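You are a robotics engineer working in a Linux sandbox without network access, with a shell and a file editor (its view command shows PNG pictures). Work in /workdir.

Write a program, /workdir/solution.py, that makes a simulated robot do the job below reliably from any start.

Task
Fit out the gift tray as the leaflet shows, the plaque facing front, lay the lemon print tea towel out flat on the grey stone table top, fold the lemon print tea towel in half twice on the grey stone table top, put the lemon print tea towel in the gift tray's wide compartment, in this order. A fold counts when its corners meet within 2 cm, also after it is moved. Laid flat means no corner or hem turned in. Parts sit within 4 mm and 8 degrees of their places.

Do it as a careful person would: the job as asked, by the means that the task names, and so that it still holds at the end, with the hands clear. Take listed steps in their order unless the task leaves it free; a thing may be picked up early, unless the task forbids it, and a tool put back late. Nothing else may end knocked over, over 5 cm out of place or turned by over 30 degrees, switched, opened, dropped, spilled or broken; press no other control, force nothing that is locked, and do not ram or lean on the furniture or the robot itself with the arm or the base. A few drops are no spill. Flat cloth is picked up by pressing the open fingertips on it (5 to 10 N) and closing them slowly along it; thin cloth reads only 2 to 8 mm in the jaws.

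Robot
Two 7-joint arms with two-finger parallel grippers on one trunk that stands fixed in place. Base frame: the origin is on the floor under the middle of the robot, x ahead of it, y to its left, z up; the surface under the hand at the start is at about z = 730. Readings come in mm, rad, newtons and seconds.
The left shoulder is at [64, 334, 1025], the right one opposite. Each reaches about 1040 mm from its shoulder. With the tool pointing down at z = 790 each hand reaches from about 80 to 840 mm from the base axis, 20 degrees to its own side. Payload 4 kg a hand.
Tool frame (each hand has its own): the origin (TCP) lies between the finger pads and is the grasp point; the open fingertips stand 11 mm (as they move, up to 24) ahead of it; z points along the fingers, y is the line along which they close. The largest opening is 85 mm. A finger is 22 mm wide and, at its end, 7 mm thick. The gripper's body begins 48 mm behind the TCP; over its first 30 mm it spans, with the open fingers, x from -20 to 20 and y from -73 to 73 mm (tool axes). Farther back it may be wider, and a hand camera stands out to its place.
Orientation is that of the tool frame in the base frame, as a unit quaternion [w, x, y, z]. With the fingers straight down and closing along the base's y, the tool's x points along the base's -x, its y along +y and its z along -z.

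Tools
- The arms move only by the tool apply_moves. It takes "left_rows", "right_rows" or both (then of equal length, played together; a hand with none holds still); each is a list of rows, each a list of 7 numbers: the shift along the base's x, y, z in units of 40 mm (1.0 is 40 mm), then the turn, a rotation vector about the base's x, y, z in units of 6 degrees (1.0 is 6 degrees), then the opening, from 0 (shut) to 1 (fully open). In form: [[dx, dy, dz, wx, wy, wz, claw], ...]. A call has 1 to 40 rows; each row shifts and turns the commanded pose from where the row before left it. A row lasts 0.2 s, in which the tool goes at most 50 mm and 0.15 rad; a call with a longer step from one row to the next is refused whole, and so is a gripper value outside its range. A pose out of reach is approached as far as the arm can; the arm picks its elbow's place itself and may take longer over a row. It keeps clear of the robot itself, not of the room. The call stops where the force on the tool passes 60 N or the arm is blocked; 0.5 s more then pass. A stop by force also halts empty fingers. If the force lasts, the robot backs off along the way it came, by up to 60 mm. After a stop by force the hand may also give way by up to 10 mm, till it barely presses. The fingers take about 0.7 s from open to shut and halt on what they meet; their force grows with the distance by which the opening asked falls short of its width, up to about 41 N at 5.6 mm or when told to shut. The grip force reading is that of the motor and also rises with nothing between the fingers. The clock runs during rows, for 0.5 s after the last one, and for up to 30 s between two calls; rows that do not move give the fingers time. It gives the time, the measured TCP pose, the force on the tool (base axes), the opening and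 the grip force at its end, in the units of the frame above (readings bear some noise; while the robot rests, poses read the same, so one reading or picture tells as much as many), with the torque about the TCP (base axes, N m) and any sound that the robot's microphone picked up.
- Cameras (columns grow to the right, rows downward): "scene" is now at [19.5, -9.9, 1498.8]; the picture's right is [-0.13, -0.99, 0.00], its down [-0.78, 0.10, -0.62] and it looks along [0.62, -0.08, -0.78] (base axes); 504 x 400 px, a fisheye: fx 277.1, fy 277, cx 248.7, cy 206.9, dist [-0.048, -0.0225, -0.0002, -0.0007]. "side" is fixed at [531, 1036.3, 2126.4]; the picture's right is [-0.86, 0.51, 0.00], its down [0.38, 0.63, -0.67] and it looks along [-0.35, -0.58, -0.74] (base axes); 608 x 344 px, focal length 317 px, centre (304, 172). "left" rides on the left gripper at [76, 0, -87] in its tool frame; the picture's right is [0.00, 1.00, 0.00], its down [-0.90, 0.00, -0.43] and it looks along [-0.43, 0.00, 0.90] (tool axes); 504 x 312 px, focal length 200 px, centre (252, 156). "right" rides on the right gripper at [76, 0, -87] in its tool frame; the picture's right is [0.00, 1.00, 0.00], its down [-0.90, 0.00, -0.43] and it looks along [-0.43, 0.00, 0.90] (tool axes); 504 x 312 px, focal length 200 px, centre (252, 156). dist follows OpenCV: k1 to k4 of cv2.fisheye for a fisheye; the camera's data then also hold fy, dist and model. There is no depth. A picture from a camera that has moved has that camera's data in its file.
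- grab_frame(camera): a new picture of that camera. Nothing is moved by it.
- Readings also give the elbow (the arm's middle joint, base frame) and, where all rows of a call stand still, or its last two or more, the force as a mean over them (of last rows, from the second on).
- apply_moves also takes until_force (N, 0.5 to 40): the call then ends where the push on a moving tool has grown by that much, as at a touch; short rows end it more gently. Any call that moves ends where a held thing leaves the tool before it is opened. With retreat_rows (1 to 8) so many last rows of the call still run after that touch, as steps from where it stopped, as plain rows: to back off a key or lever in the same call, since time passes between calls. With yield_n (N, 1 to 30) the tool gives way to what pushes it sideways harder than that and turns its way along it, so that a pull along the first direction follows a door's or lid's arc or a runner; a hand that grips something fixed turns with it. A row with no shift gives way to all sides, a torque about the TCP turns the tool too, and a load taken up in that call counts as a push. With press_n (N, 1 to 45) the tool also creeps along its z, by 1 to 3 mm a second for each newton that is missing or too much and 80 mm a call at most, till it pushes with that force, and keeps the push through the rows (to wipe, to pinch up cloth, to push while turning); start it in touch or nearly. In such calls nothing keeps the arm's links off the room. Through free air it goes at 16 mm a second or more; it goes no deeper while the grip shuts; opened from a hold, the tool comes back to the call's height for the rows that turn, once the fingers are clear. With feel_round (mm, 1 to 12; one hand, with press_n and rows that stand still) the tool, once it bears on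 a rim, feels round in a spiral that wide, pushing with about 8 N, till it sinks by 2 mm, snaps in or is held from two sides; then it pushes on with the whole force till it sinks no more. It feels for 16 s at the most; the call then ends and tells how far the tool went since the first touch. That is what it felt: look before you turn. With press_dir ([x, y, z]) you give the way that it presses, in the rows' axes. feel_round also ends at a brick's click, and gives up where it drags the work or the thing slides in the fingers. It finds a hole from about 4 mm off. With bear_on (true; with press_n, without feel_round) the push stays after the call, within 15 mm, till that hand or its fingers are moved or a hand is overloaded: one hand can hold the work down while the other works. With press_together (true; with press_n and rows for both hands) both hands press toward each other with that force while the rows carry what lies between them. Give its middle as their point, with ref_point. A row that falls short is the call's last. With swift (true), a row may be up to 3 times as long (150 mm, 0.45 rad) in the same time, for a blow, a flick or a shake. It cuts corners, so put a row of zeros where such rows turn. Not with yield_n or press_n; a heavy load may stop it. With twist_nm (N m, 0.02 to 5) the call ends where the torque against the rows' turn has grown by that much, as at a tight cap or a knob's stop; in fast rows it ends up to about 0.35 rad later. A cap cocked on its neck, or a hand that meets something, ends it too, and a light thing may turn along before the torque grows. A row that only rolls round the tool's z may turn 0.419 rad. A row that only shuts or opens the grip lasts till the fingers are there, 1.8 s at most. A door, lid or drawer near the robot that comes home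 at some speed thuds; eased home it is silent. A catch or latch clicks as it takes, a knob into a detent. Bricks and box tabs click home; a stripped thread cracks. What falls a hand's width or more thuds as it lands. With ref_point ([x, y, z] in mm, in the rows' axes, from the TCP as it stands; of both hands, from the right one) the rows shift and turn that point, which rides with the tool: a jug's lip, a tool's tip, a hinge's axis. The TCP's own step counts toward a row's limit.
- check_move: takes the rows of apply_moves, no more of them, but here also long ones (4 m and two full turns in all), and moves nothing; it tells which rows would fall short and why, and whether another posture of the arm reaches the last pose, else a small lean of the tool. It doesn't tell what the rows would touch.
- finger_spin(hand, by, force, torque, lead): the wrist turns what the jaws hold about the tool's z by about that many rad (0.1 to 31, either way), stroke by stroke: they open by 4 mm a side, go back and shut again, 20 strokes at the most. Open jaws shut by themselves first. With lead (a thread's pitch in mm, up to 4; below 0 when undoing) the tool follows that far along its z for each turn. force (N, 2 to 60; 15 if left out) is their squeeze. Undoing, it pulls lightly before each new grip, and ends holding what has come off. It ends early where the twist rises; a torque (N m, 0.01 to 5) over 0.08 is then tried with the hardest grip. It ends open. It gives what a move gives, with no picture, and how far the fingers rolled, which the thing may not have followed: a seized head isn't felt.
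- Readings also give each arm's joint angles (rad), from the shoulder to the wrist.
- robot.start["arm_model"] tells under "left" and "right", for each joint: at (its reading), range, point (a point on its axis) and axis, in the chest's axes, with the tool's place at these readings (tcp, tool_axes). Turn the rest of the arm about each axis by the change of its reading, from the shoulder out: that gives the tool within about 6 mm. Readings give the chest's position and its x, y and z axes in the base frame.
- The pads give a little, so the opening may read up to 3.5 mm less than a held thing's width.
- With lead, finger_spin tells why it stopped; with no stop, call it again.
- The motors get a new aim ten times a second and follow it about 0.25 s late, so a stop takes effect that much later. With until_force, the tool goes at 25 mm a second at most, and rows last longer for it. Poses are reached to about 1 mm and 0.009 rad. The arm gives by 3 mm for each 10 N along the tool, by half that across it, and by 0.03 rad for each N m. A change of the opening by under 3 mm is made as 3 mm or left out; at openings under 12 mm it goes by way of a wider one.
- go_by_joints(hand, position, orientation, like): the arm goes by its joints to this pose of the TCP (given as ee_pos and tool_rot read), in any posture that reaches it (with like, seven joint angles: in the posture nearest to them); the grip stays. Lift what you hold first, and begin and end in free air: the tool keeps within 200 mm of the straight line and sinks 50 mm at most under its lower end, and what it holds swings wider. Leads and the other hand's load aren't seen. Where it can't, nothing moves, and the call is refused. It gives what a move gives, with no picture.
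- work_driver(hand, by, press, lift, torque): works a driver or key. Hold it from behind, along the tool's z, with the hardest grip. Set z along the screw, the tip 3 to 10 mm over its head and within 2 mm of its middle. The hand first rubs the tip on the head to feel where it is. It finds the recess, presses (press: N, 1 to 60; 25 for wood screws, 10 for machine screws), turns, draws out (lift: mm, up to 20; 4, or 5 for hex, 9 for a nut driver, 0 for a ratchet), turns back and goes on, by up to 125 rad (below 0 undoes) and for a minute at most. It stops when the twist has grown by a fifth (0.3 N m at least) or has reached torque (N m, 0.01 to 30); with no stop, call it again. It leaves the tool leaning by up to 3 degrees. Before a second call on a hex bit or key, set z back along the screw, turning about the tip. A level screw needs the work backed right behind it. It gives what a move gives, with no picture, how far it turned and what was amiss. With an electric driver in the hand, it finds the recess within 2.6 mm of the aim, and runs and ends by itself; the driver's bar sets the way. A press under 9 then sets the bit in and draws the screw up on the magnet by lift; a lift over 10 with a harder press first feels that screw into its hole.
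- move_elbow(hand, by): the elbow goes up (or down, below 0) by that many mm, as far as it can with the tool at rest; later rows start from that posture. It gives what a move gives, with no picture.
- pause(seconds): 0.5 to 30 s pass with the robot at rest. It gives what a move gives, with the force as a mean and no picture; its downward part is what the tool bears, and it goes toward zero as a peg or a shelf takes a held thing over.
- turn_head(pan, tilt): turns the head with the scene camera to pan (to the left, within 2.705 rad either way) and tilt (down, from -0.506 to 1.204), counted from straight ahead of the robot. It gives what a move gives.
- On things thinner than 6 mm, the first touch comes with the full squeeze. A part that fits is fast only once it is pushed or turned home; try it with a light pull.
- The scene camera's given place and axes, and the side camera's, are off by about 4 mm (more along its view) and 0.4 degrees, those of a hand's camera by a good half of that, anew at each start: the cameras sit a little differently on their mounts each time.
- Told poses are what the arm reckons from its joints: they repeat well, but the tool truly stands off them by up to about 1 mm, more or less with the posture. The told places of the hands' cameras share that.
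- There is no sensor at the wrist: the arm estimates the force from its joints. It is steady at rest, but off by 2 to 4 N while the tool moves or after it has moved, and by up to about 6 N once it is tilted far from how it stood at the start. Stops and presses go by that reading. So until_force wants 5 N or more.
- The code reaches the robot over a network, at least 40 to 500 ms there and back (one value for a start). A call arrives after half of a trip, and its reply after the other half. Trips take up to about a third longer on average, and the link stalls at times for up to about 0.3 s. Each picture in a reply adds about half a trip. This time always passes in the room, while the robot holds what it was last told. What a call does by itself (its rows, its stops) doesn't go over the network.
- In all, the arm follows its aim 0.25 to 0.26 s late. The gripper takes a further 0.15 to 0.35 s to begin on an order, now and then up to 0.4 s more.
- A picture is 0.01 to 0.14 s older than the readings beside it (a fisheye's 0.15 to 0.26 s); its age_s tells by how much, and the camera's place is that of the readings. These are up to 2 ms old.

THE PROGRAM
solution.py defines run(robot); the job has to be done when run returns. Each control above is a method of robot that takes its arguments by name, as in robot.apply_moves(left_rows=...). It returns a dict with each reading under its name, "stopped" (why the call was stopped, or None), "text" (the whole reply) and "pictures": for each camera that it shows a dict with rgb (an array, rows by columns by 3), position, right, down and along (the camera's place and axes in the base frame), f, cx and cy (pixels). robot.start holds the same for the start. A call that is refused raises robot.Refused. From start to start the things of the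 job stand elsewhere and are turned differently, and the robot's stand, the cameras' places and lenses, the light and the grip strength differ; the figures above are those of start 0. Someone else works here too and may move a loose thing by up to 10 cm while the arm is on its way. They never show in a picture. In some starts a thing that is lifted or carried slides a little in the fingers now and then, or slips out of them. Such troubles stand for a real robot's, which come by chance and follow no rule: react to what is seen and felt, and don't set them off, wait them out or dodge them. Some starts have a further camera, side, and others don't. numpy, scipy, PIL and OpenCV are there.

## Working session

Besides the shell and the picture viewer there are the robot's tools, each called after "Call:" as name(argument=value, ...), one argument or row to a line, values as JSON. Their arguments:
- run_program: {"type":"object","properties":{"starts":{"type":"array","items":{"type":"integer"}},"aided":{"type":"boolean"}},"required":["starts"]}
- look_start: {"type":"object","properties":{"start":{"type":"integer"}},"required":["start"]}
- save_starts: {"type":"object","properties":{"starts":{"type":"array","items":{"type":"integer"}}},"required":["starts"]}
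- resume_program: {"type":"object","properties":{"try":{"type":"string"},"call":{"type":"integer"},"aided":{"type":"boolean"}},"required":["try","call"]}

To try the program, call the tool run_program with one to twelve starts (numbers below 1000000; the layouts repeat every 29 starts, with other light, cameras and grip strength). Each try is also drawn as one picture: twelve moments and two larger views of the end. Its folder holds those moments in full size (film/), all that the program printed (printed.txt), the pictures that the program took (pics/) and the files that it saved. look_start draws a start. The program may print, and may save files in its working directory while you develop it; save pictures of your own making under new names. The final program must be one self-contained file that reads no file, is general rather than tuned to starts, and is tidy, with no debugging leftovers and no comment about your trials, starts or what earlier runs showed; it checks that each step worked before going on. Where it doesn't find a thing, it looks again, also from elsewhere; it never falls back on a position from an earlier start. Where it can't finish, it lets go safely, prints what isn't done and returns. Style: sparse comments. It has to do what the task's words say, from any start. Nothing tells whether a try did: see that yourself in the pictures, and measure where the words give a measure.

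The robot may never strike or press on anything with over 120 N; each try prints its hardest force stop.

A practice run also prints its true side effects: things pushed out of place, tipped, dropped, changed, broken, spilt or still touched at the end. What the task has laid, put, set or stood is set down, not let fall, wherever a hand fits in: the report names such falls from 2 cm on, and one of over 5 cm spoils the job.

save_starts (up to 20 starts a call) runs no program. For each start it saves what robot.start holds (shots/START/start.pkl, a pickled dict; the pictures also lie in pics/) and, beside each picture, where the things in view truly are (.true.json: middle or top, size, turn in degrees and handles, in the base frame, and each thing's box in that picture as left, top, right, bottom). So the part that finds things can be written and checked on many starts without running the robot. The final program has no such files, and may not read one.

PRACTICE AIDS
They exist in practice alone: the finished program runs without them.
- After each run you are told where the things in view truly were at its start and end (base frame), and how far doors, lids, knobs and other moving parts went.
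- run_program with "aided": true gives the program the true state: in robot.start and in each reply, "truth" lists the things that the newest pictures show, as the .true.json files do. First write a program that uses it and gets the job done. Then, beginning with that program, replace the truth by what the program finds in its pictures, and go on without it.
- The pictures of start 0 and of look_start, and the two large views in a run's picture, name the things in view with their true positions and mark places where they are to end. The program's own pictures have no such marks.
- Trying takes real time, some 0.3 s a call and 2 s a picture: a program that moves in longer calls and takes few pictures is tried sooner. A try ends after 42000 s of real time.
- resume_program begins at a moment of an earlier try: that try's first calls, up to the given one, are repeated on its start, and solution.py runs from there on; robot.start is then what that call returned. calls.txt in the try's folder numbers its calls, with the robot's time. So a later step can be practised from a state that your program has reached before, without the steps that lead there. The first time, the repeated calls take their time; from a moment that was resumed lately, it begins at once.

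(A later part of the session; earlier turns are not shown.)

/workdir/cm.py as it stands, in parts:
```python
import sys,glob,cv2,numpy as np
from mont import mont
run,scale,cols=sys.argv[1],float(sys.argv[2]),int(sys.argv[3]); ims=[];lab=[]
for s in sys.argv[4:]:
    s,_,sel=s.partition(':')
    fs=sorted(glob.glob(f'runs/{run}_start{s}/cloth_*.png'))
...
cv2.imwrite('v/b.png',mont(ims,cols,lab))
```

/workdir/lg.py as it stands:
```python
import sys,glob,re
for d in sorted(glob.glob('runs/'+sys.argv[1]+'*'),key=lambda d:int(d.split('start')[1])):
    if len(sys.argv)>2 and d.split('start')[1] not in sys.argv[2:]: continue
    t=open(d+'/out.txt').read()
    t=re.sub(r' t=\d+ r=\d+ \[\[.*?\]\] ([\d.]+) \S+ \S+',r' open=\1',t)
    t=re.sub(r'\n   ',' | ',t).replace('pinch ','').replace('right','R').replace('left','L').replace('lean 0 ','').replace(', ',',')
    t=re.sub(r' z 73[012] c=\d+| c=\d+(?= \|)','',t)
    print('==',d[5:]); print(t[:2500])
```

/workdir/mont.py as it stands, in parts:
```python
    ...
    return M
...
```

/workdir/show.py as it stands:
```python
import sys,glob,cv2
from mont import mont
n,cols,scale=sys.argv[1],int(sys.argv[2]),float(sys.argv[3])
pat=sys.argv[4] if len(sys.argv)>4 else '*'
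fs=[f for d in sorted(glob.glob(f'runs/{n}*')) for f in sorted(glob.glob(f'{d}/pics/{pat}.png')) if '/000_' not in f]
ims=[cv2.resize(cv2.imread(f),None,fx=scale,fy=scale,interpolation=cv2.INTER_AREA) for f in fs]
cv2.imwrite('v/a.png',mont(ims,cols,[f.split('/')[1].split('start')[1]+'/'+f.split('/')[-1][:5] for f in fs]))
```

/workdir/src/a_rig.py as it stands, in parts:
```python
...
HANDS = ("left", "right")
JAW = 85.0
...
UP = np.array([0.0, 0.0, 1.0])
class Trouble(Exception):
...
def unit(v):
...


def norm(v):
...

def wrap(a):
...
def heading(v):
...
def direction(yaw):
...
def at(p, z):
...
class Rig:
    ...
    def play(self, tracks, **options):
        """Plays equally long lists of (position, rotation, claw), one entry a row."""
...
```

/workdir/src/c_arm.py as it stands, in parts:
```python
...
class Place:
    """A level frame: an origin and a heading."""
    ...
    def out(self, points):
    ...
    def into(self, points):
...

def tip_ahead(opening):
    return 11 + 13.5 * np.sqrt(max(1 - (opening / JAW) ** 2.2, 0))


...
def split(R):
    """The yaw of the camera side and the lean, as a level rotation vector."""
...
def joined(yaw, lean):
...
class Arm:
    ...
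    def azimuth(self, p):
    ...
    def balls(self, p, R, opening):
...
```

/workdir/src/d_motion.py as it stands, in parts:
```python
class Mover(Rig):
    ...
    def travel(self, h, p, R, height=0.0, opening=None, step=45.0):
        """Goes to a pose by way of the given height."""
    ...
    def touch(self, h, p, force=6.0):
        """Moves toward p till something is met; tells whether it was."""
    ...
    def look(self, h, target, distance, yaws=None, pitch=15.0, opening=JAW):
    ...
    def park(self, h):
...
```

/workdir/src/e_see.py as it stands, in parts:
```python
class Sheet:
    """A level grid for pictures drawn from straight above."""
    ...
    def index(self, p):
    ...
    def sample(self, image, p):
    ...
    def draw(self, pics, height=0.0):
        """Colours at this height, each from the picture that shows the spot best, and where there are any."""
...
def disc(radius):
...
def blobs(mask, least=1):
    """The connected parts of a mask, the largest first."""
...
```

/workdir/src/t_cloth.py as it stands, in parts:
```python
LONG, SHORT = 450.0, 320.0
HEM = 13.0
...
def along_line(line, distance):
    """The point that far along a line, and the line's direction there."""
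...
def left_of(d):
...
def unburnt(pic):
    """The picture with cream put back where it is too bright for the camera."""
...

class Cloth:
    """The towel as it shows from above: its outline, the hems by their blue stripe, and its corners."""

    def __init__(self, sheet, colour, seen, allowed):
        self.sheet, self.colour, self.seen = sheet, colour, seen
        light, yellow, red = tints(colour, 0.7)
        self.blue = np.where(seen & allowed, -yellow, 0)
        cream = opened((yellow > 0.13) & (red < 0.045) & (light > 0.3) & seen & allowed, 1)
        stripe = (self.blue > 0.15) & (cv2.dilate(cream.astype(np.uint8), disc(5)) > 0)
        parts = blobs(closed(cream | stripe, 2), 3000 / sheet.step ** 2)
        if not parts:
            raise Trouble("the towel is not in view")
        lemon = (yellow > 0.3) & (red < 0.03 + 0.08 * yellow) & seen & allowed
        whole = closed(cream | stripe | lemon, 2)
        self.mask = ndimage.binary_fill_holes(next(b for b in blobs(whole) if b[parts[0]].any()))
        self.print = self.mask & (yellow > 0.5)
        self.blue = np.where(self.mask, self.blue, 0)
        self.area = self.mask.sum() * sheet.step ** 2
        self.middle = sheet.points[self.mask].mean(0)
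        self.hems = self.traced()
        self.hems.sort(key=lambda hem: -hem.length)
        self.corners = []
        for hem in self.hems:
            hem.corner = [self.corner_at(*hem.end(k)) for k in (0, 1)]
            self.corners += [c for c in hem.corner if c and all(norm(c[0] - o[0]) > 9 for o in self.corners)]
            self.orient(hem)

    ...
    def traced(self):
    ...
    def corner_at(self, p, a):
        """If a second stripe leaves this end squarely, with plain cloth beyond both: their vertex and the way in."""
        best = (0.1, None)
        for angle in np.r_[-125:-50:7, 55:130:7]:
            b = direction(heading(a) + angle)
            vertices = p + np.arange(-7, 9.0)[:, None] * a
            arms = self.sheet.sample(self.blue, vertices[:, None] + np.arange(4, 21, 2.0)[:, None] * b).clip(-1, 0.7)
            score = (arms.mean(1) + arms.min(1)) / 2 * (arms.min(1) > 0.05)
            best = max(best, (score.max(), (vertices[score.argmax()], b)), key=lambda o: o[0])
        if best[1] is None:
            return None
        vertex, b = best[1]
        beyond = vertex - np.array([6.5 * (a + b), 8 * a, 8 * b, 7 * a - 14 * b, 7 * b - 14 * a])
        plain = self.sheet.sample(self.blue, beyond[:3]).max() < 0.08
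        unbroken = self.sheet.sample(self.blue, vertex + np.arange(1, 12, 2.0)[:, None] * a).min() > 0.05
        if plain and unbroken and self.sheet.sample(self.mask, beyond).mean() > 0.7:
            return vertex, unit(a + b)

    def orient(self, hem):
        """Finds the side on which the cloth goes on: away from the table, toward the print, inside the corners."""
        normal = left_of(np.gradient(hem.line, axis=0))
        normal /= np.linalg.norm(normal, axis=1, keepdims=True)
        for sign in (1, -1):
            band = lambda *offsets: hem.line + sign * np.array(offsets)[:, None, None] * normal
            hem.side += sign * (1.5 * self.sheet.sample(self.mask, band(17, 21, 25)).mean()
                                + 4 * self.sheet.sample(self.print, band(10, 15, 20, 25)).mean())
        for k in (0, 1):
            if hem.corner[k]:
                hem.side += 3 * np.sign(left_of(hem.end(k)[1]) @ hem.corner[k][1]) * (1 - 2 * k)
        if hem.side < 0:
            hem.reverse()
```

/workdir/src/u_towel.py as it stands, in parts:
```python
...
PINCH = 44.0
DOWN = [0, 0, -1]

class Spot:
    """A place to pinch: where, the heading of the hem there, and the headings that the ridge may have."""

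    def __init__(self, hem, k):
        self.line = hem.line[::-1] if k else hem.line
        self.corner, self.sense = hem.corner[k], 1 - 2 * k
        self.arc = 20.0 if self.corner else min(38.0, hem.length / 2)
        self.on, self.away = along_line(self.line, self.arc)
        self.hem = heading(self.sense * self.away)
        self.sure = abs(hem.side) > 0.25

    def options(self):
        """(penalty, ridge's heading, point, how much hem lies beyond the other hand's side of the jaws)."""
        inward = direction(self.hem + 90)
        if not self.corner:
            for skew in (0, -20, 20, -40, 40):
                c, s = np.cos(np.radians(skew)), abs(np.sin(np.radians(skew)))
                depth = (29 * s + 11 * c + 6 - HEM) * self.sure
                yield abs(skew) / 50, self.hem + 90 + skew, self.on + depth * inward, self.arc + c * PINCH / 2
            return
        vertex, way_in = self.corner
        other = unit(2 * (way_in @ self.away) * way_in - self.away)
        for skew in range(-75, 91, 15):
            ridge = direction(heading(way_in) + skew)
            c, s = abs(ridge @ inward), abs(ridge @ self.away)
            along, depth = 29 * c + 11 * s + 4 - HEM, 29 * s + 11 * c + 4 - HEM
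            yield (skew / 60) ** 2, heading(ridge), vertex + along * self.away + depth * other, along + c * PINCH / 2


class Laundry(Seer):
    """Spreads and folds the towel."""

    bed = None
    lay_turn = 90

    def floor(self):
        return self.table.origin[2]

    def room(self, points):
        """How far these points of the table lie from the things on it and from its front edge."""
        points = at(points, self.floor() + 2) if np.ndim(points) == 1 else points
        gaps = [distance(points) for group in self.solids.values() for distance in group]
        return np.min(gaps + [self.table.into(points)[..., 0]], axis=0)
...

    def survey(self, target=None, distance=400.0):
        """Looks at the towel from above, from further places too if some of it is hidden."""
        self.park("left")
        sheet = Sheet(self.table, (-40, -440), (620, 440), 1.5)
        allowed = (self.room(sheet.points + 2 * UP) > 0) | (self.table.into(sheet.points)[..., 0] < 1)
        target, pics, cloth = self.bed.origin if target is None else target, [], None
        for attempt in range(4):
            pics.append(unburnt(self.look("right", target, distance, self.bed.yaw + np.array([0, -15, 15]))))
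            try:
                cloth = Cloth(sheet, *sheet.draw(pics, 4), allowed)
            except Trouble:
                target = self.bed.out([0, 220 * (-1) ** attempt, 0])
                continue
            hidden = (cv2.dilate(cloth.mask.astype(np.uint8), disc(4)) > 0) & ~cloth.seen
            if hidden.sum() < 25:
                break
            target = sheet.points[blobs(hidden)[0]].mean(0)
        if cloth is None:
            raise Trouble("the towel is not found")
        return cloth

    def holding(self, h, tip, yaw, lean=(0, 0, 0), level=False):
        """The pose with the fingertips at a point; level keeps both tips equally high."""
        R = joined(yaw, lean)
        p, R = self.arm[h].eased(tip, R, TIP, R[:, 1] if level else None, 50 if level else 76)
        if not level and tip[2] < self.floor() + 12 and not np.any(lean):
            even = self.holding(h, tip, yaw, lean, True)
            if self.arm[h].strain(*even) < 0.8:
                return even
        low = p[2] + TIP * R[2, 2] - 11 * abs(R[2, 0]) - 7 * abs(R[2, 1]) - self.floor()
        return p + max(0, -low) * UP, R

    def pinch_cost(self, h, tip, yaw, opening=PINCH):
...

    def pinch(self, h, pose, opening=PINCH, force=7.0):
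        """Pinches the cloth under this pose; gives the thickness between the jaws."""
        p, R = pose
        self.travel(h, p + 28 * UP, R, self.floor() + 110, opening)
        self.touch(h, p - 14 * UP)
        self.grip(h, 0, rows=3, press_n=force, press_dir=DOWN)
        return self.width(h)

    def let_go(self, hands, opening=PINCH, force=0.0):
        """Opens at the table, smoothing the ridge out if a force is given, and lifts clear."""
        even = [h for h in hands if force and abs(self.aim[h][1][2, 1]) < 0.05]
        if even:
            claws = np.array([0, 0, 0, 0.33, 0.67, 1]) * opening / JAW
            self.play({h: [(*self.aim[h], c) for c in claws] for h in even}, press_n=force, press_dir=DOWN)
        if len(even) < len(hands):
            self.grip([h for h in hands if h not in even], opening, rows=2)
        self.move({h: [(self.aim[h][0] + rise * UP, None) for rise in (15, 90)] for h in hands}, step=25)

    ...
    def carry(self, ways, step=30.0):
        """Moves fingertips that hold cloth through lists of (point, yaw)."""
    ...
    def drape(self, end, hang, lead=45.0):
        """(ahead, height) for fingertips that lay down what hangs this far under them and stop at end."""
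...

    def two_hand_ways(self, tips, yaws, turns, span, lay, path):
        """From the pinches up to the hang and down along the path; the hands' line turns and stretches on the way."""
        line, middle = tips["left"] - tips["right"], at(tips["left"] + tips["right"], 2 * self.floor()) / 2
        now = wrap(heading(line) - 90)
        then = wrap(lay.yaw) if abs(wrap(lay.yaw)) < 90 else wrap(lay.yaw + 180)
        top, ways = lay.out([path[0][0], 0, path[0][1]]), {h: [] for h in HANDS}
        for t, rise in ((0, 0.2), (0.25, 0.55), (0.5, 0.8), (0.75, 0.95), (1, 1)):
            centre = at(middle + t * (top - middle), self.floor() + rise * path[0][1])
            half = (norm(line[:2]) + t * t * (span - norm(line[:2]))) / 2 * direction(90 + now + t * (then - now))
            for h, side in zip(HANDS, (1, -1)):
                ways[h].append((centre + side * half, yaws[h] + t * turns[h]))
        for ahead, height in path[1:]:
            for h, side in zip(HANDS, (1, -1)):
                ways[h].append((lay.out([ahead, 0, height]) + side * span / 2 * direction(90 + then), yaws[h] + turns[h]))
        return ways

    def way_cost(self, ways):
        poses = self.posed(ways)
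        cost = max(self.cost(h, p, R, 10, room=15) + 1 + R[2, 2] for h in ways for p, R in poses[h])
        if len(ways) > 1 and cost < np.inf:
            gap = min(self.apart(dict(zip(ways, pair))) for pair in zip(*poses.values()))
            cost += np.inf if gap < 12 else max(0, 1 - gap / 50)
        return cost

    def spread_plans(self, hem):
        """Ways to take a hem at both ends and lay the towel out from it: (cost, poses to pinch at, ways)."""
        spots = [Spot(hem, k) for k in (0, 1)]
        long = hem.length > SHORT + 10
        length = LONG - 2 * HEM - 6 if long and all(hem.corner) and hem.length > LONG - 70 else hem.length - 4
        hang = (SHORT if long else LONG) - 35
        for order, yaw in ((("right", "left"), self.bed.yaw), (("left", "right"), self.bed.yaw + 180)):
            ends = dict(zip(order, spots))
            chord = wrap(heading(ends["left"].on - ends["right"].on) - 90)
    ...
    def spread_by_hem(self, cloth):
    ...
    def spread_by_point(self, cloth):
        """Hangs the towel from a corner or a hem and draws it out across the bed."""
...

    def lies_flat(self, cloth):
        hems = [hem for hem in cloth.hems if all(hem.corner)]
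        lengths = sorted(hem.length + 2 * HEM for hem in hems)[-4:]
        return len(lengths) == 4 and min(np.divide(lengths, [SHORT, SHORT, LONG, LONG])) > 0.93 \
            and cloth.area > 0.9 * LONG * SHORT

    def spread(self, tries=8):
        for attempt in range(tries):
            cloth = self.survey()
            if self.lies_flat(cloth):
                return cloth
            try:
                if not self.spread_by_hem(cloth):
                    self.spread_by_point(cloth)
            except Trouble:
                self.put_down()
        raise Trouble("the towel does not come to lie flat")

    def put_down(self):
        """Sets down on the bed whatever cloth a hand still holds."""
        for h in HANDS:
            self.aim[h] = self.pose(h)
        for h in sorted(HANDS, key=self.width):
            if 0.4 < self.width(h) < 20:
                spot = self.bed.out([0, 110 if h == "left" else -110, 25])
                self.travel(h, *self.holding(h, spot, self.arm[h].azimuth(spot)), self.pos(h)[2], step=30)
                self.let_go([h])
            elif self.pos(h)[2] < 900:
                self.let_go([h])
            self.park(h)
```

View /workdir/v/b.png

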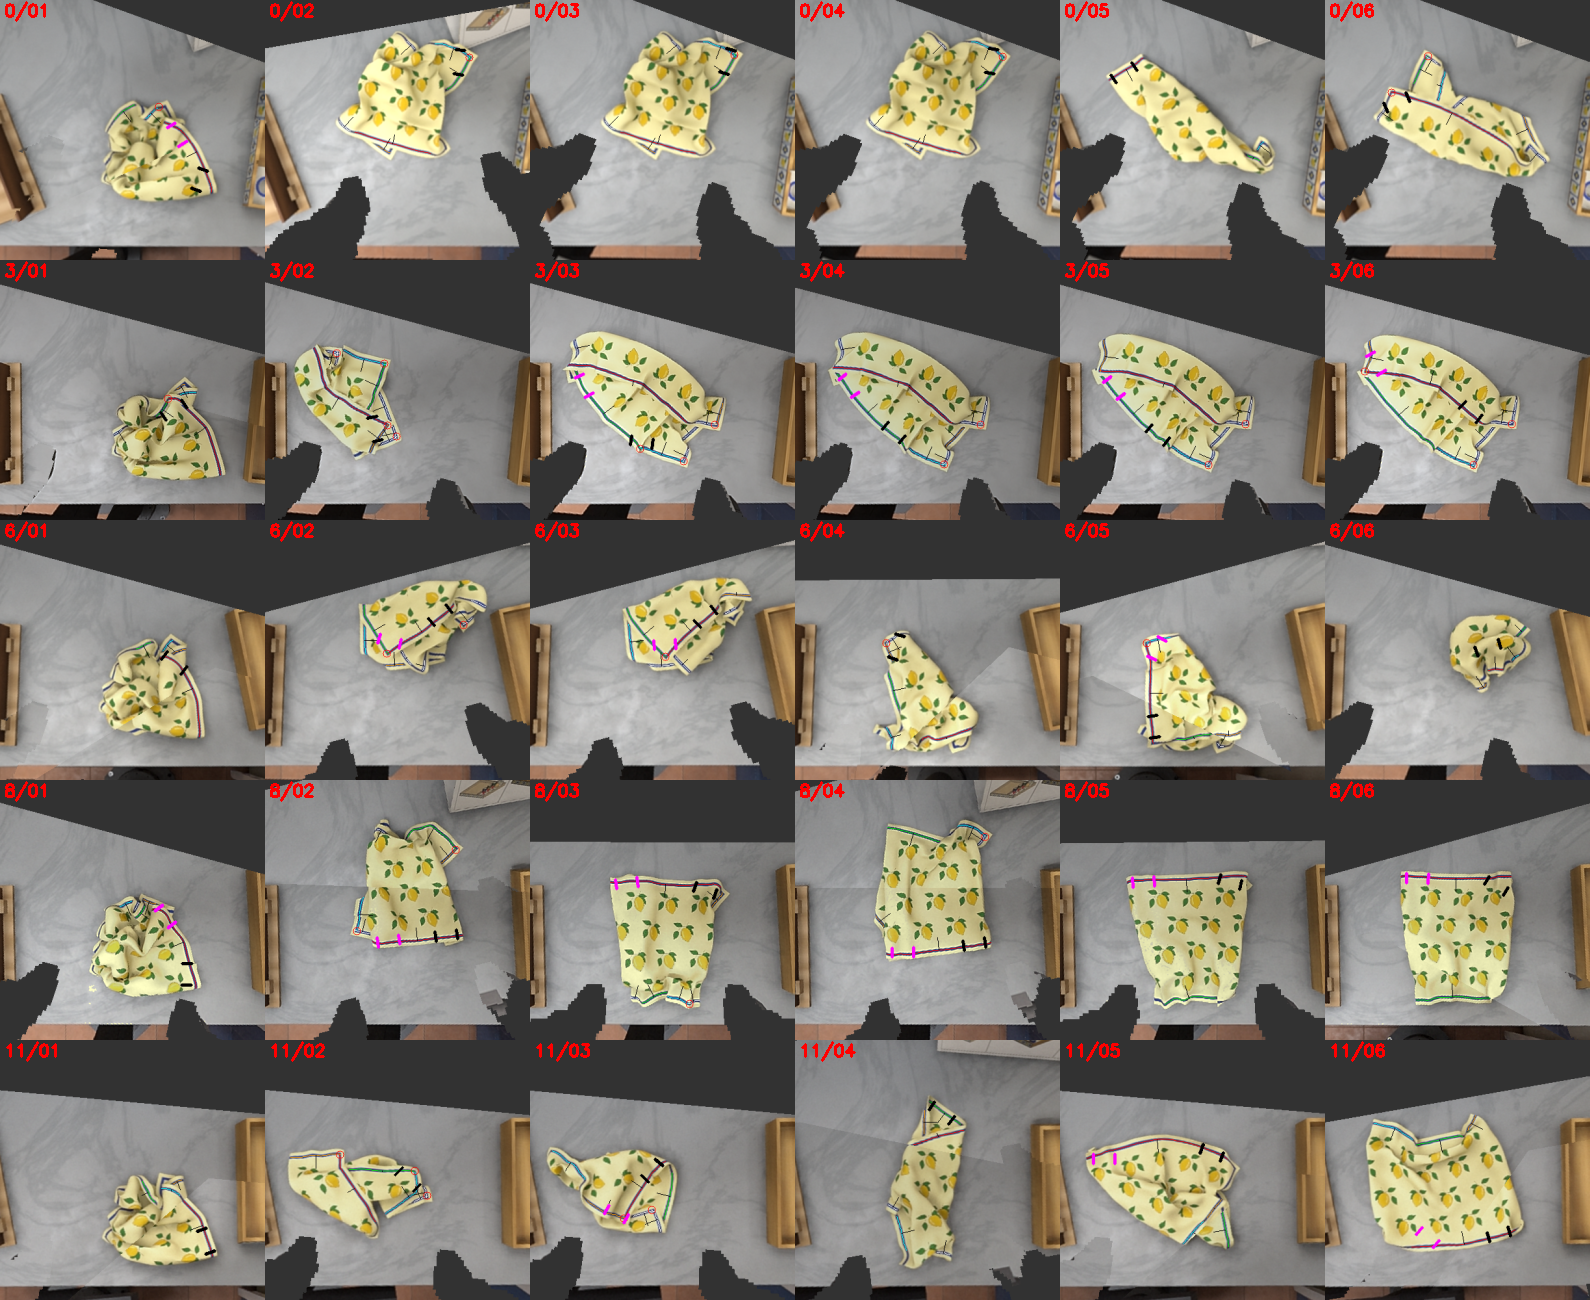

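```bash
cd /workdir; python3 lg.py 009 4 7 13 14 18 20 | cut -c1-150 | sed 's/area=[0-9.]* //; s/ c=[0-9]*//g; s/ z 73[0-9]//g; s/hems=\[\(([0-9,]*)\)[^]]*\]/\1/' ; python3 cm.py 009 0.55 7 27:1,2 4:1,2,3,4,5 13:1,2,3,4,5,6 14:6 14:1,2,3,4,5 18:2,3
```

```text
== 009_start4
key 394 bed [220.  10.   0.] 0.0
S1 (216,0) open=0.33 | R 5.6 | carried [1.3] 
S2 (57,0) open=0.31 | R 6.7 | carried [2.9] 
S3 (69,0) open=0.3 | R 4.8 | carried [4.5] 
S4 (108,0) open=0.32 | R 2.9 | carried [2.9] 
S5 (99,1) open=0.33 | R 2.4 | carried [2.4] 
S6 (132,0) open=0.35 | R 4.8 | carried [2.9] 

== 009_start7
key 311 bed [230. -25.   0.] 0.0
S1 (105,0) open=0.28 | R 5.2 | carried [3.8] 
S2 (240,0) open=0.34 | R 1.8 | L 5.2
  ! 27 ['stopped in row 5 (L hand): the held thing L the tool; the commanded pose is now the measured one'] | carry failed the towel slips out of the 
S3 (132,0) open=0.25 | R 3.5 | carried [3.5] 
S4 (132,0) open=0.25 | R 6.6 | carried [3.5] 
S5 (165,1) open=0.22 | R 12.2 | carried [10.1] 
S6 (84,0) open=0.19 | R 5.2 | carried [3.1] 

== 009_start13
key 22 bed [340.  15.   0.] 0.0
S1 (150,0) open=0.32 | R 1.7 | carried [1.2] 
S2 (342,1) open=0.36 | R 4.8 | L 5.3 | carried [4.8,2.9] span 247
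S3 (225,0) open=0.31 | R 3.1 lean 8 | L 8.9 | carried [3.6,2.9] span 101
S4 (72,0) open=0.37 | R 6.7 | carried [2.9] 
S5 (81,1) open=0.26 | R 7.2 z 740 | carried [5.3] 
S6 (276,0) open=0.32 | R 4.8 | L 3.1 | carried [1.9,2.4] span 152

== 009_start14
key 227 bed [230.  10.   0.] 0.0
S1 (216,0) open=0.3 | R 1.9 | carried [1.9] 
S2 (171,0) open=0.39 | R 6.0 | carried [2.4] 
S3 (153,0) open=0.25 | R 1.7 | carried [1.7] 
S4 (120,0) open=0.38 | R 6.5 | carried [1.9] 
S5 (150,0) open=0.37 | R 2.9 | carried [2.9] 
S6 (237,0) open=0.37 | R 2.9 | carried [2.4] 

== 009_start18
key 113 bed [230.   5.   0.] 0.0
S1 (207,0) open=0.3 | R 4.1 | carried [3.2] 
S2 (93,0) open=0.32 | R 2.7 | carried [2.7] 
S3 (204,0) open=0.39 | R 6.8 | L 2.0 | carried [2.0,2.4] span 81
S4 (60,0) open=0.38 | R 2.7 | carried [2.7] 
S5 (150,0) open=0.35 | R 2.7 | carried [2.7] 
S6 (96,0) open=0.32 | R 2.7 | carried [2.7] 

== 009_start20
key 312 bed [280. -10.   0.] 5.0
S1 (192,0) open=0.32 | R 5.9 | carried [1.8] 
S2 (126,0) open=0.26 | R 3.1 | carried [3.1] 
S3 (84,0) open=0.21 | R 4.5 | carried [2.4] 
S4 (63,0) open=0.25 | R 0.0
S5 (78,0) open=0.25 | R 0.7
S6 (78,0) open=0.25 | R 1.8 | carried [1.8] 
```

View /workdir/v/b.png

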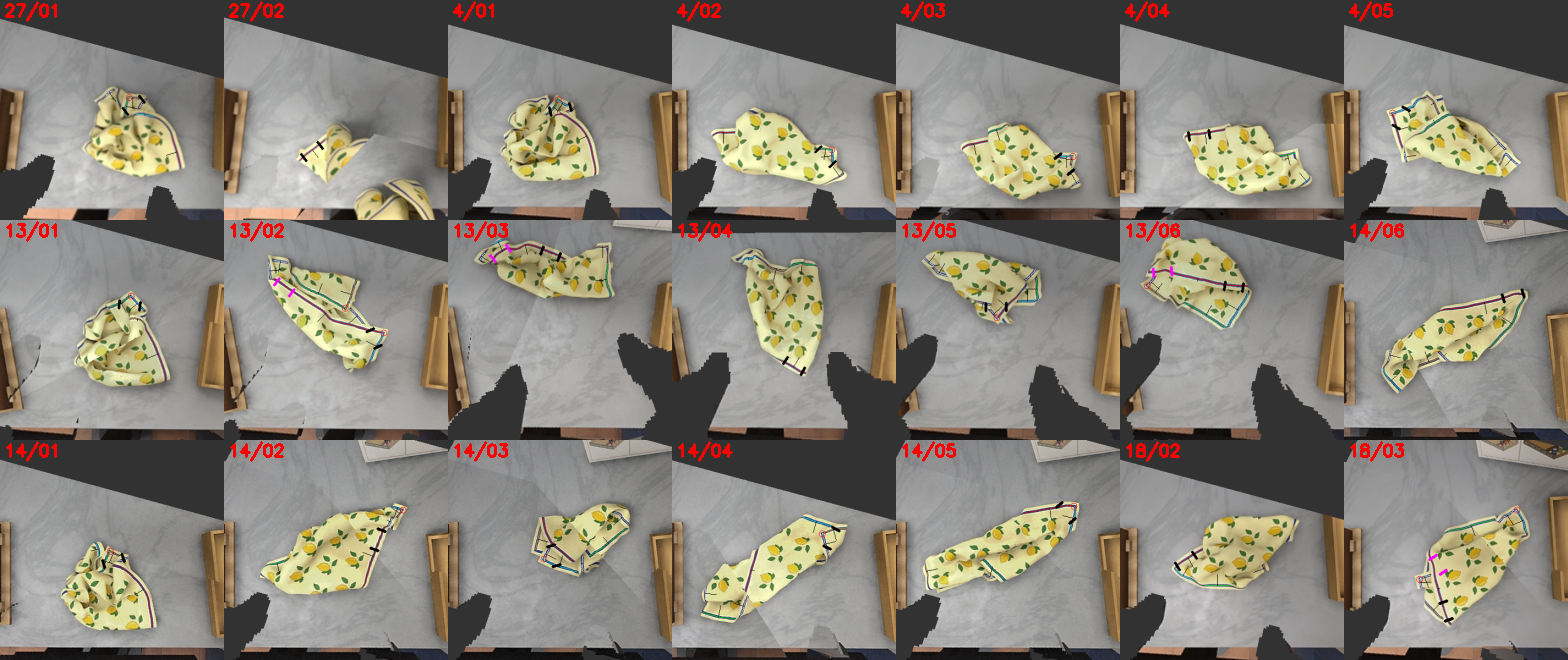

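```bash
cd /workdir; ls runs/009_start27/pics/*.png | tr '\n' ' '; cut -c1-110 runs/009_start27/calls.txt | sed -n 9,24p; python3 show.py 009_start27 4 0.75; cp v/a.png v/b.png
```

```text
runs/009_start27/pics/000_left.png runs/009_start27/pics/000_right.png runs/009_start27/pics/000_scene.png runs/009_start27/pics/000_side.png runs/009_start27/pics/005_scene.png runs/009_start27/pics/009_right.png runs/009_start27/pics/023_right.png runs/009_start27/pics/026_right.png runs/009_start27/pics/037_right.png runs/009_start27/pics/040_right.png runs/009_start27/pics/042_right.png runs/009_start27/pics/045_right.png 9 29.9 s apply_moves
10 32.9 s apply_moves
11 41.5 s apply_moves
12 44.4 s apply_moves
13 46.7 s apply_moves
14 48.1 s apply_moves
15 51.5 s apply_moves
16 51.8 s grab_frame
17 54.5 s apply_moves
18 54.8 s grab_frame
19 58.7 s apply_moves
20 61.1 s apply_moves
21 68.3 s apply_moves
22 70.9 s apply_moves
23 72.5 s apply_moves
24 74.0 s apply_moves
```

View /workdir/v/b.png

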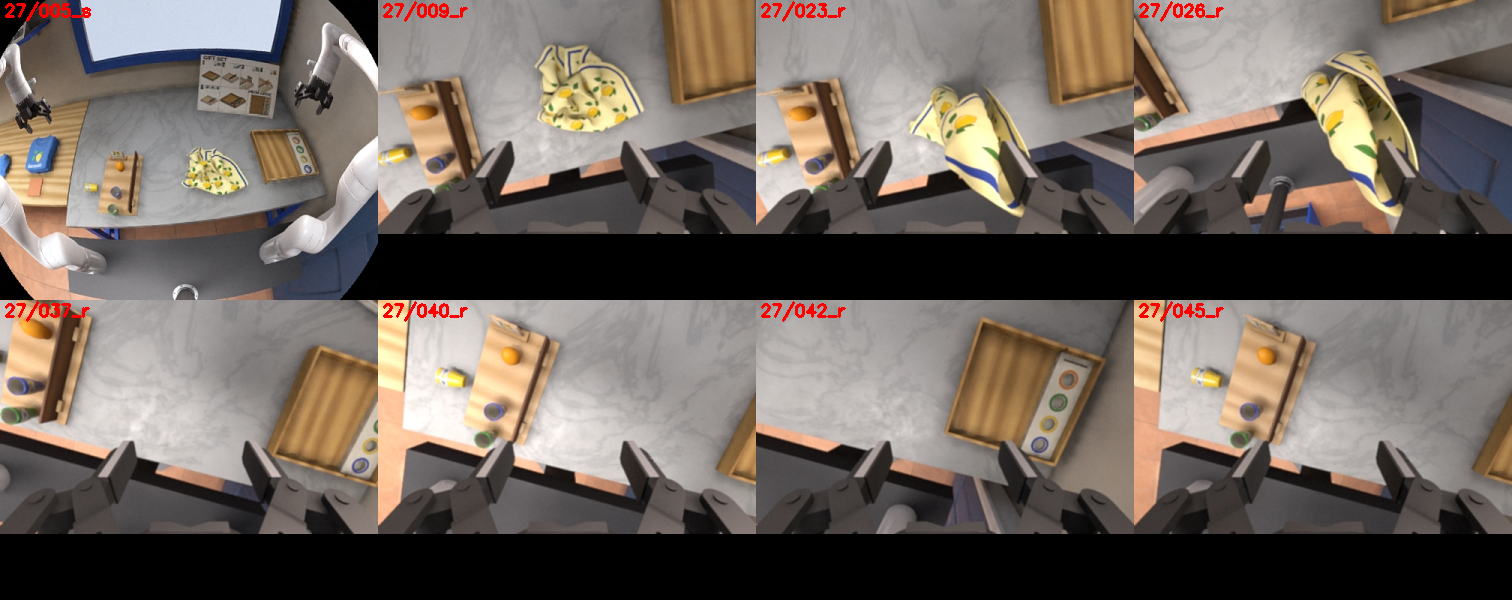

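```bash
cd /workdir; python3 - <<'E'
s=open('src/t_cloth.py').read()
s=s.replace('''class Cloth:
''','''class Nook:
    """A corner of the towel, or a tip of its outline that stands for one: the tip and the ways along both edges."""

    def __init__(self, tip, a, b, clean):
        self.tip, self.a, self.b, self.clean = tip, a, b, clean
        self.inward = unit(a + b)


class Cloth:
''')
s=s.replace("            return vertex, unit(a + b)\n","            return Nook(vertex - HEM * (a + b), a, b, True)\n")
s=s.replace("with plain cloth beyond both: their vertex and the way in.","with plain cloth beyond both, that is a corner.")
s=s.replace("all(norm(c[0] - o[0]) > 9 for o in self.corners)","all(norm(c.tip - o.tip) > 12 for o in self.corners)")
s=s.replace("@ hem.corner[k][1])","@ hem.corner[k].inward)")
s=s.replace('''        self.hems = self.traced()
''','''        self.depth = cv2.distanceTransform(self.mask.astype(np.uint8), cv2.DIST_L2, 3) * sheet.step
        rim = max(cv2.findContours(self.mask.astype(np.uint8), cv2.RETR_EXTERNAL, cv2.CHAIN_APPROX_NONE)[0], key=len)
        self.outline = sheet.point(rim[:, 0, ::-1])
        self.hems = self.traced()
''')
s+='''
    def nook(self, score):
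        """The corner at the point of the outline that scores highest."""
        k = int(np.argmax(score))
        tip, steps = self.outline[k], int(50 / self.sheet.step)
        near = [c for c in self.corners if norm(c.tip - tip) < 32]
        if near:
            return min(near, key=lambda c: norm(c.tip - tip))
        return Nook(tip, *(unit(self.outline[(k + n) % len(self.outline)] - tip) for n in (steps, -steps)), False)

    def weave(self, nook):
        """The heading of the threads at a corner, by the nearest stripe."""
        points = [(norm(p - nook.tip), heading(q - p)) for hem in self.hems for p, q in zip(hem.line, hem.line[5:])]
        far, way = min(points, default=(np.inf, 0))
        return heading(nook.a) if nook.clean or far > 60 else way

    def room_for(self, nook, closing, opening):
        """The point nearest to a corner at which both open fingertips stand on the cloth, or None."""
        grid = np.stack(np.meshgrid(np.arange(-90, 91, 3.0), np.arange(-90, 91, 3.0), [0.0]), -1).reshape(-1, 3)
        feet = np.array([s * (opening / 2 + 7) * closing + t * 11 * left_of(closing) for s in (-1, 1) for t in (-1, 1)])
        points = grid[:, None] + feet
        depth = self.sheet.sample(self.depth, nook.tip + points).min(1)
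        if nook.clean:
            for edge in (nook.a, nook.b):
                depth = np.minimum(depth, (points @ left_of(edge) * np.sign(left_of(edge) @ nook.inward)).min(1))
        far = np.where(depth > 3.5, np.linalg.norm(grid, axis=1) - np.minimum(depth, 8), np.inf)
        return nook.tip + grid[far.argmin()] if far.min() < np.inf else None

    def box(self):
        """The least rectangle round the outline, with its long side along y: its frame, depth and width."""
        middle, size, angle = cv2.minAreaRect(self.outline[:, :2].astype(np.float32))
        yaw = angle + 90 * (size[0] > size[1])
        return Place(at(middle, self.middle[2]), (yaw + 90) % 180 - 90), min(size), max(size)
'''
open('src/t_cloth.py','w').write(s)

s=open('src/u_towel.py').read()
a=s.index("class Spot:"); b=s.index("class Laundry")
s=s[:a]+'''class Hold:
    """A way to pinch a corner: the hand's pose and yaw, the point, and the shift that keeps the inner finger still."""

    def __init__(self, nook, cost, pose, yaw, point, opening):
        self.nook, self.cost, self.pose, self.yaw, self.point, self.opening = nook, cost, pose, yaw, point, opening
        closing = direction(yaw + 90)
        self.shift = closing * opening / 2 * np.clip(2 * closing @ nook.inward, -1, 1)
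        self.twist = yaw - heading(nook.inward)


'''+s[b:]
a=s.index("    def survey("); b=s.index("    def holding(")
s=s[:a]+'''    def wait(self, h):
        """Holds a hand up beside the bed, over the table."""
        spot = self.table.out([300, 330 if h == "left" else -300, 300])
        self.travel(h, *self.holding(h, spot, self.arm[h].azimuth(spot)), self.floor() + 200, JAW)

    def cloth_seen(self, h, target, distance, yaws, whole=True):
        """Looks at the towel from above; from further places too if the whole is wanted and some is hidden."""
        sheet = Sheet(self.table, (-40, -440), (620, 440), 1.5)
        allowed = (self.room(sheet.points + 2 * UP) > 0) | (self.table.into(sheet.points)[..., 0] < 1)
        pics, cloth = [], None
        for attempt in range(4):
            pics.append(unburnt(self.look(h, target, distance, yaws)))
            try:
                cloth = Cloth(sheet, *sheet.draw(pics, 4), allowed)
            except Trouble:
                target = self.bed.out([0, 220 * (-1) ** attempt, 0])
                continue
            hidden = (cv2.dilate(cloth.mask.astype(np.uint8), disc(4)) > 0) & ~cloth.seen
            if hidden.sum() < 25 or not whole:
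                break
            target = self.table.into(sheet.points[blobs(hidden)[0]].mean(0))
            target = self.table.out(np.maximum(target, [150, -300, 0]))
        if cloth is None:
            raise Trouble("the towel is not found")
        return cloth

    def survey(self, target=None, distance=400.0):
        self.wait("left")
        target = self.bed.origin if target is None else target
        return self.cloth_seen("right", target, distance, self.bed.yaw + np.array([0, -15, 15]))

'''+s[b:]
a=s.index("    def pinch(self"); b=s.index("    def let_go(")
s=s[:a]+'''    def pinch(self, h, pose, opening=PINCH, shift=(0, 0, 0), force=7.0):
        """Pinches the cloth under this pose; gives the thickness between the jaws."""
        p, R = pose
        self.travel(h, p + 28 * UP, R, self.floor() + 110, opening)
        self.touch(h, p - 14 * UP)
        p = at(p, self.aim[h][0][2])
        rows = [(p + min(1.3 * t, 1) * np.array(shift), R, (1 - t) * opening / JAW) for t in np.linspace(0, 1, 6)]
        self.play({h: rows + rows[-1:] * 2}, press_n=force, press_dir=DOWN)
        return self.width(h)

'''+s[b:]
a=s.index("    def two_hand_ways("); b=s.index("    def way_cost(")
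s=s[:a]+'''    def two_hand_ways(self, tips, yaws, span, lay, path):
        """From the pinches up to the hang and down along the path; yaws holds each hand's first and last yaw."""
        line, middle = tips["left"] - tips["right"], (tips["left"] + tips["right"]) / 2
        now = wrap(heading(line) - 90)
        then = wrap(lay.yaw) if abs(wrap(lay.yaw)) < 90 else wrap(lay.yaw + 180)
        top, ways = lay.out([path[0][0], 0, path[0][1]]), {h: [] for h in HANDS}
        stops = [(middle + t * (top - middle), t, rise) for t, rise in ((0, 0.2), (0.25, 0.55), (0.5, 0.8), (0.75, 0.95))]
        for centre, t, rise in stops + [(lay.out([ahead, 0, height]), 1, 1) for ahead, height in path]:
            for h, side in zip(HANDS, (1, -1)):
                z = centre[2] if t == 1 else tips[h][2] + rise * (top[2] - tips[h][2])
                width = norm(line[:2]) + t * t * (span - norm(line[:2]))
                first, last = (wrap(yaw - self.arm[h].azimuth(p)) for yaw, p in zip(yaws[h], (tips[h], top)))
                yaw = yaws[h][0] + t * (last - first + self.arm[h].azimuth(top) - self.arm[h].azimuth(tips[h]))
                ways[h].append((at(centre + side * width / 2 * direction(90 + now + t * (then - now)), z), yaw))
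        return ways

'''+s[b:]
a=s.index("    def spread_plans("); b=s.index("    def lies_flat(")
s=s[:a]+'''    def holds(self, h, cloth, nook, inward=None, opening=None):
        """The ways for a hand to pinch a corner, the best first; inward is the heading the corner is to get later."""
        opening, found = opening or self.opening, []
        for skew in (0, 90, -15, 15, 75, 105, -30, 30, 60, 120, 45, 135):
            closing = cloth.weave(nook) + skew
            point = cloth.room_for(nook, direction(closing), opening)
            for yaw in (closing + 90, closing - 90) if point is not None else ():
                first = wrap(yaw - self.arm[h].azimuth(point))
                last = first if inward is None else wrap(yaw + inward - heading(nook.inward) - self.arm[h].azimuth(point))
                cost, pose = self.pinch_cost(h, point, yaw, opening)
                cost += abs((skew + 45) % 90 - 45) / 30 + norm(point - nook.tip) / 40
                cost += (max(abs(first), abs(last)) / 140) ** 4 + abs(first - last) / 200
                if cost < np.inf:
                    found.append(Hold(nook, cost, pose, yaw, point, opening))
        return sorted(found, key=lambda hold: hold.cost)

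    def take(self, h, hold):
        """Pinches; where the jaws hold too little it lets go again. Tells whether they hold."""
        if self.pinch(h, hold.pose, hold.opening, hold.shift * self.anchor) >= 1.5:
            return True
        self.let_go([h], hold.opening)
        return False

    def take_seen(self, h, target, score, inward):
        """With the other hand holding the towel, looks for the corner that scores highest and pinches it."""
        other = HANDS[h == "left"]
        for attempt in range(3):
            self.solids["arm"] = [spheres(*self.arm[other].balls(*self.pose(other), 10))]
            try:
                cloth = self.cloth_seen(h, target, 300, None, whole=False)
                nook = cloth.nook(score(cloth.outline))
                holds = self.holds(h, cloth, nook, inward, self.opening + 8 * attempt)
            finally:
                del self.solids["arm"]
            if cloth.sheet.sample(ndimage.binary_erosion(cloth.seen, iterations=8), nook.tip) > 0.5:
                if not holds:
                    break
                if self.take(h, holds[0]):
                    return holds[0]
            target = nook.tip + 50 * nook.inward
        raise Trouble("no hold on a corner of the towel")

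    def first_hold(self, cloth):
        """A hem on the outline, far from the middle of the heap."""
        found = []
        for hem in cloth.hems:
            for distance in np.arange(30, hem.length - 29, 10):
                p, way = along_line(hem.line, distance)
                bare = 1 - cloth.sheet.sample(cloth.mask, p - np.array([[20], [28], [36]]) * left_of(way)).mean()
                worth = norm(p - cloth.middle) / 40 + 3 * bare
                found.append((worth, Nook(p - HEM * left_of(way), unit(way + 0.02 * left_of(way)),
                                          unit(-way + 0.02 * left_of(way)), True)))
        found = sorted(found, key=lambda o: -o[0])[:5]
        tip = cloth.nook(np.linalg.norm(cloth.outline - cloth.middle, axis=1))
        found.append((norm(tip.tip - cloth.middle) / 40 + 3 * tip.clean, tip))
        holds = [(hold.cost - worth, hold) for worth, nook in found for hold in self.holds("right", cloth, nook)[:1]]
        if not holds:
            raise Trouble("no hold on the towel")
        return min(holds, key=lambda o: o[0])[1]

    def lay_between(self, holds, span, sense, angle, path):
        """Hangs the towel between the hands and lays it on the bed, moving away from the robot or toward it."""
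        ways = self.laying({h: self.tip(h) for h in HANDS}, {h: split(self.aim[h][1])[0] for h in HANDS},
                           holds, span, sense, angle, path)
        self.carry(ways)

    def laying(self, tips, yaws, holds, span, sense, angle, path):
        yaws = {h: (yaws[h], self.inward(h, sense, angle) + holds[h].twist) for h in HANDS}
        return self.two_hand_ways(tips, yaws, span, Place(self.bed.origin, self.bed.yaw + 90 - 90 * sense), path)

    def inward(self, h, sense, angle):
        """The heading from a held corner into the cloth: toward the other hand, turned back by the angle."""
        return self.bed.yaw + (-1 if h == "left" else 1) * (90 + sense * angle)

    def open_up(self, cloth):
        """From a heap: the lowest point of the hanging towel is a corner, and the corner farthest from it the next."""
        holds = {"right": self.first_hold(cloth)}
        if not self.take("right", holds["right"]):
            return
        a, b = self.bed.out([-70, 175, 0]), self.bed.out([70, -215, 0])
        way = [(self.tip("right"), 230), (a, 560), (a, 500), (a + 0.25 * (b - a), 410), (b, 190)]
        facing = heading(a - b) + holds["right"].twist
        self.carry({"right": [(at(p, self.floor() + z), facing if z > 300 else None) for p, z in way]}, 36)
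        holds["left"] = self.take_seen("left", a + 0.25 * (b - a), lambda rim: rim @ unit(a - b), self.inward("left", 1, 0))
        span = min(norm(self.tip("left") - self.tip("right")), 440)
        self.lay_between(holds, span, 1, 0, self.drape(150, 270, 60)[:-1])
        self.let_go(["right"])
        held = self.tip("left")
        farthest = lambda rim: np.linalg.norm(rim - held, axis=1) - 3 * np.maximum(self.bed.into(rim)[:, 0] - 10, 0)
        holds["right"] = self.take_seen("right", self.bed.out([-60, -90, 0]), farthest, self.inward("right", -1, 45))
        span = min(norm(self.tip("left") - self.tip("right")) + 10, LONG - 75)
        self.lay_between(holds, span, -1, 45, self.drape(SHORT / 2 - 22, SHORT - 25))
        self.let_go(HANDS, force=self.smooth)

    def shake_out(self, cloth):
        """From a towel that lies mostly open: hangs it from the corners of a long side and lays it down anew."""
        frame, _, _ = cloth.box()
        rim, plans = frame.into(cloth.outline), []
        for sense in (1, -1):
            nooks = {h: cloth.nook(rim @ [sense, side, 0]) for h, side in zip(HANDS, (1, -1))}
            apart = norm(nooks["left"].tip - nooks["right"].tip)
            options = [self.holds(h, cloth, nooks[h], self.inward(h, sense, 45))[:2] for h in HANDS]
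            for pair in ((a, b) for a in options[0] for b in options[1]) if apart > 280 else ():
                holds = dict(zip(HANDS, pair))
                tips = {h: hold.point + hold.shift * self.anchor for h, hold in holds.items()}
                span = norm(tips["left"] - tips["right"])
                clean = sum(nook.clean for nook in nooks.values())
                span += max(LONG - apart - 8, 0) * (1 if clean == 2 and apart > LONG - 90 else 0.2)
                path = self.drape(SHORT / 2 - 22, SHORT - 25)
                cost = self.way_cost(self.laying(tips, {h: holds[h].yaw for h in HANDS}, holds, span, sense, 45, path))
                cost += pair[0].cost + pair[1].cost - 4 * clean - apart / 50 + 2 * (sense == self.last_sense)
                plans.append((cost, holds, span, sense, path))
        cost, holds, span, sense, path = min(plans, key=lambda plan: plan[0], default=[np.inf] * 5)
        if cost == np.inf:
            return self.open_up(cloth)
        if not self.take("right", holds["right"]):
            return
        if not self.take("left", holds["left"]):
            nook = holds["left"].nook
            holds["left"] = self.take_seen("left", nook.tip + 50 * nook.inward, lambda rim: -rim @ nook.inward
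                                           - np.linalg.norm(rim - nook.tip, axis=1) / 2, self.inward("left", sense, 45))
            span = norm(self.tip("left") - self.tip("right"))
        self.lay_between(holds, span, sense, 45, path)
        self.last_sense = sense
        self.let_go(HANDS, force=self.smooth)

'''+s[b:]
s=s.replace('''                if not self.spread_by_hem(cloth):
                    self.spread_by_point(cloth)
''','''                if cloth.area > 0.6 * LONG * SHORT:
                    self.shake_out(cloth)
                else:
                    self.open_up(cloth)
''')
s=s.replace("    lay_turn = 90\n","    opening, anchor, smooth, last_sense = 50.0, 1, 4, 0\n")
s=s.replace("        R = joined(yaw, lean)\n","        R = joined(split(self.aim[h][1])[0] if yaw is None else yaw, lean)\n")
s=s.replace('''[(at(p, self.floor() + z), facing if z > 300 else None) for p, z in way]''','''[(at(p, self.floor() + z), None if z == 230 else facing) for p, z in way]''')
s=s.replace("            self.park(h)\n","            self.wait(h)\n")
open('src/u_towel.py','w').write(s)

s=open('src/c_arm.py').read()
s=s.replace('''def tip_ahead(''','''def spheres(middles, radii):
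    """Signed distance to a set of spheres."""
    return lambda points: (np.linalg.norm(points[..., None, :] - middles, axis=-1) - radii).min(-1)


def tip_ahead(''')
open('src/c_arm.py','w').write(s)
E
grep -n "def room" -A6 src/u_towel.py
```

```text
27:    def room(self, points):
28-        """How far these points of the table lie from the things on it and from its front edge."""
29-        points = at(points, self.floor() + 2) if np.ndim(points) == 1 else points
30-        gaps = [distance(points) for group in self.solids.values() for distance in group]
31-        return np.min(gaps + [self.table.into(points)[..., 0]], axis=0)
32-
33-    def choose_bed(self):
```

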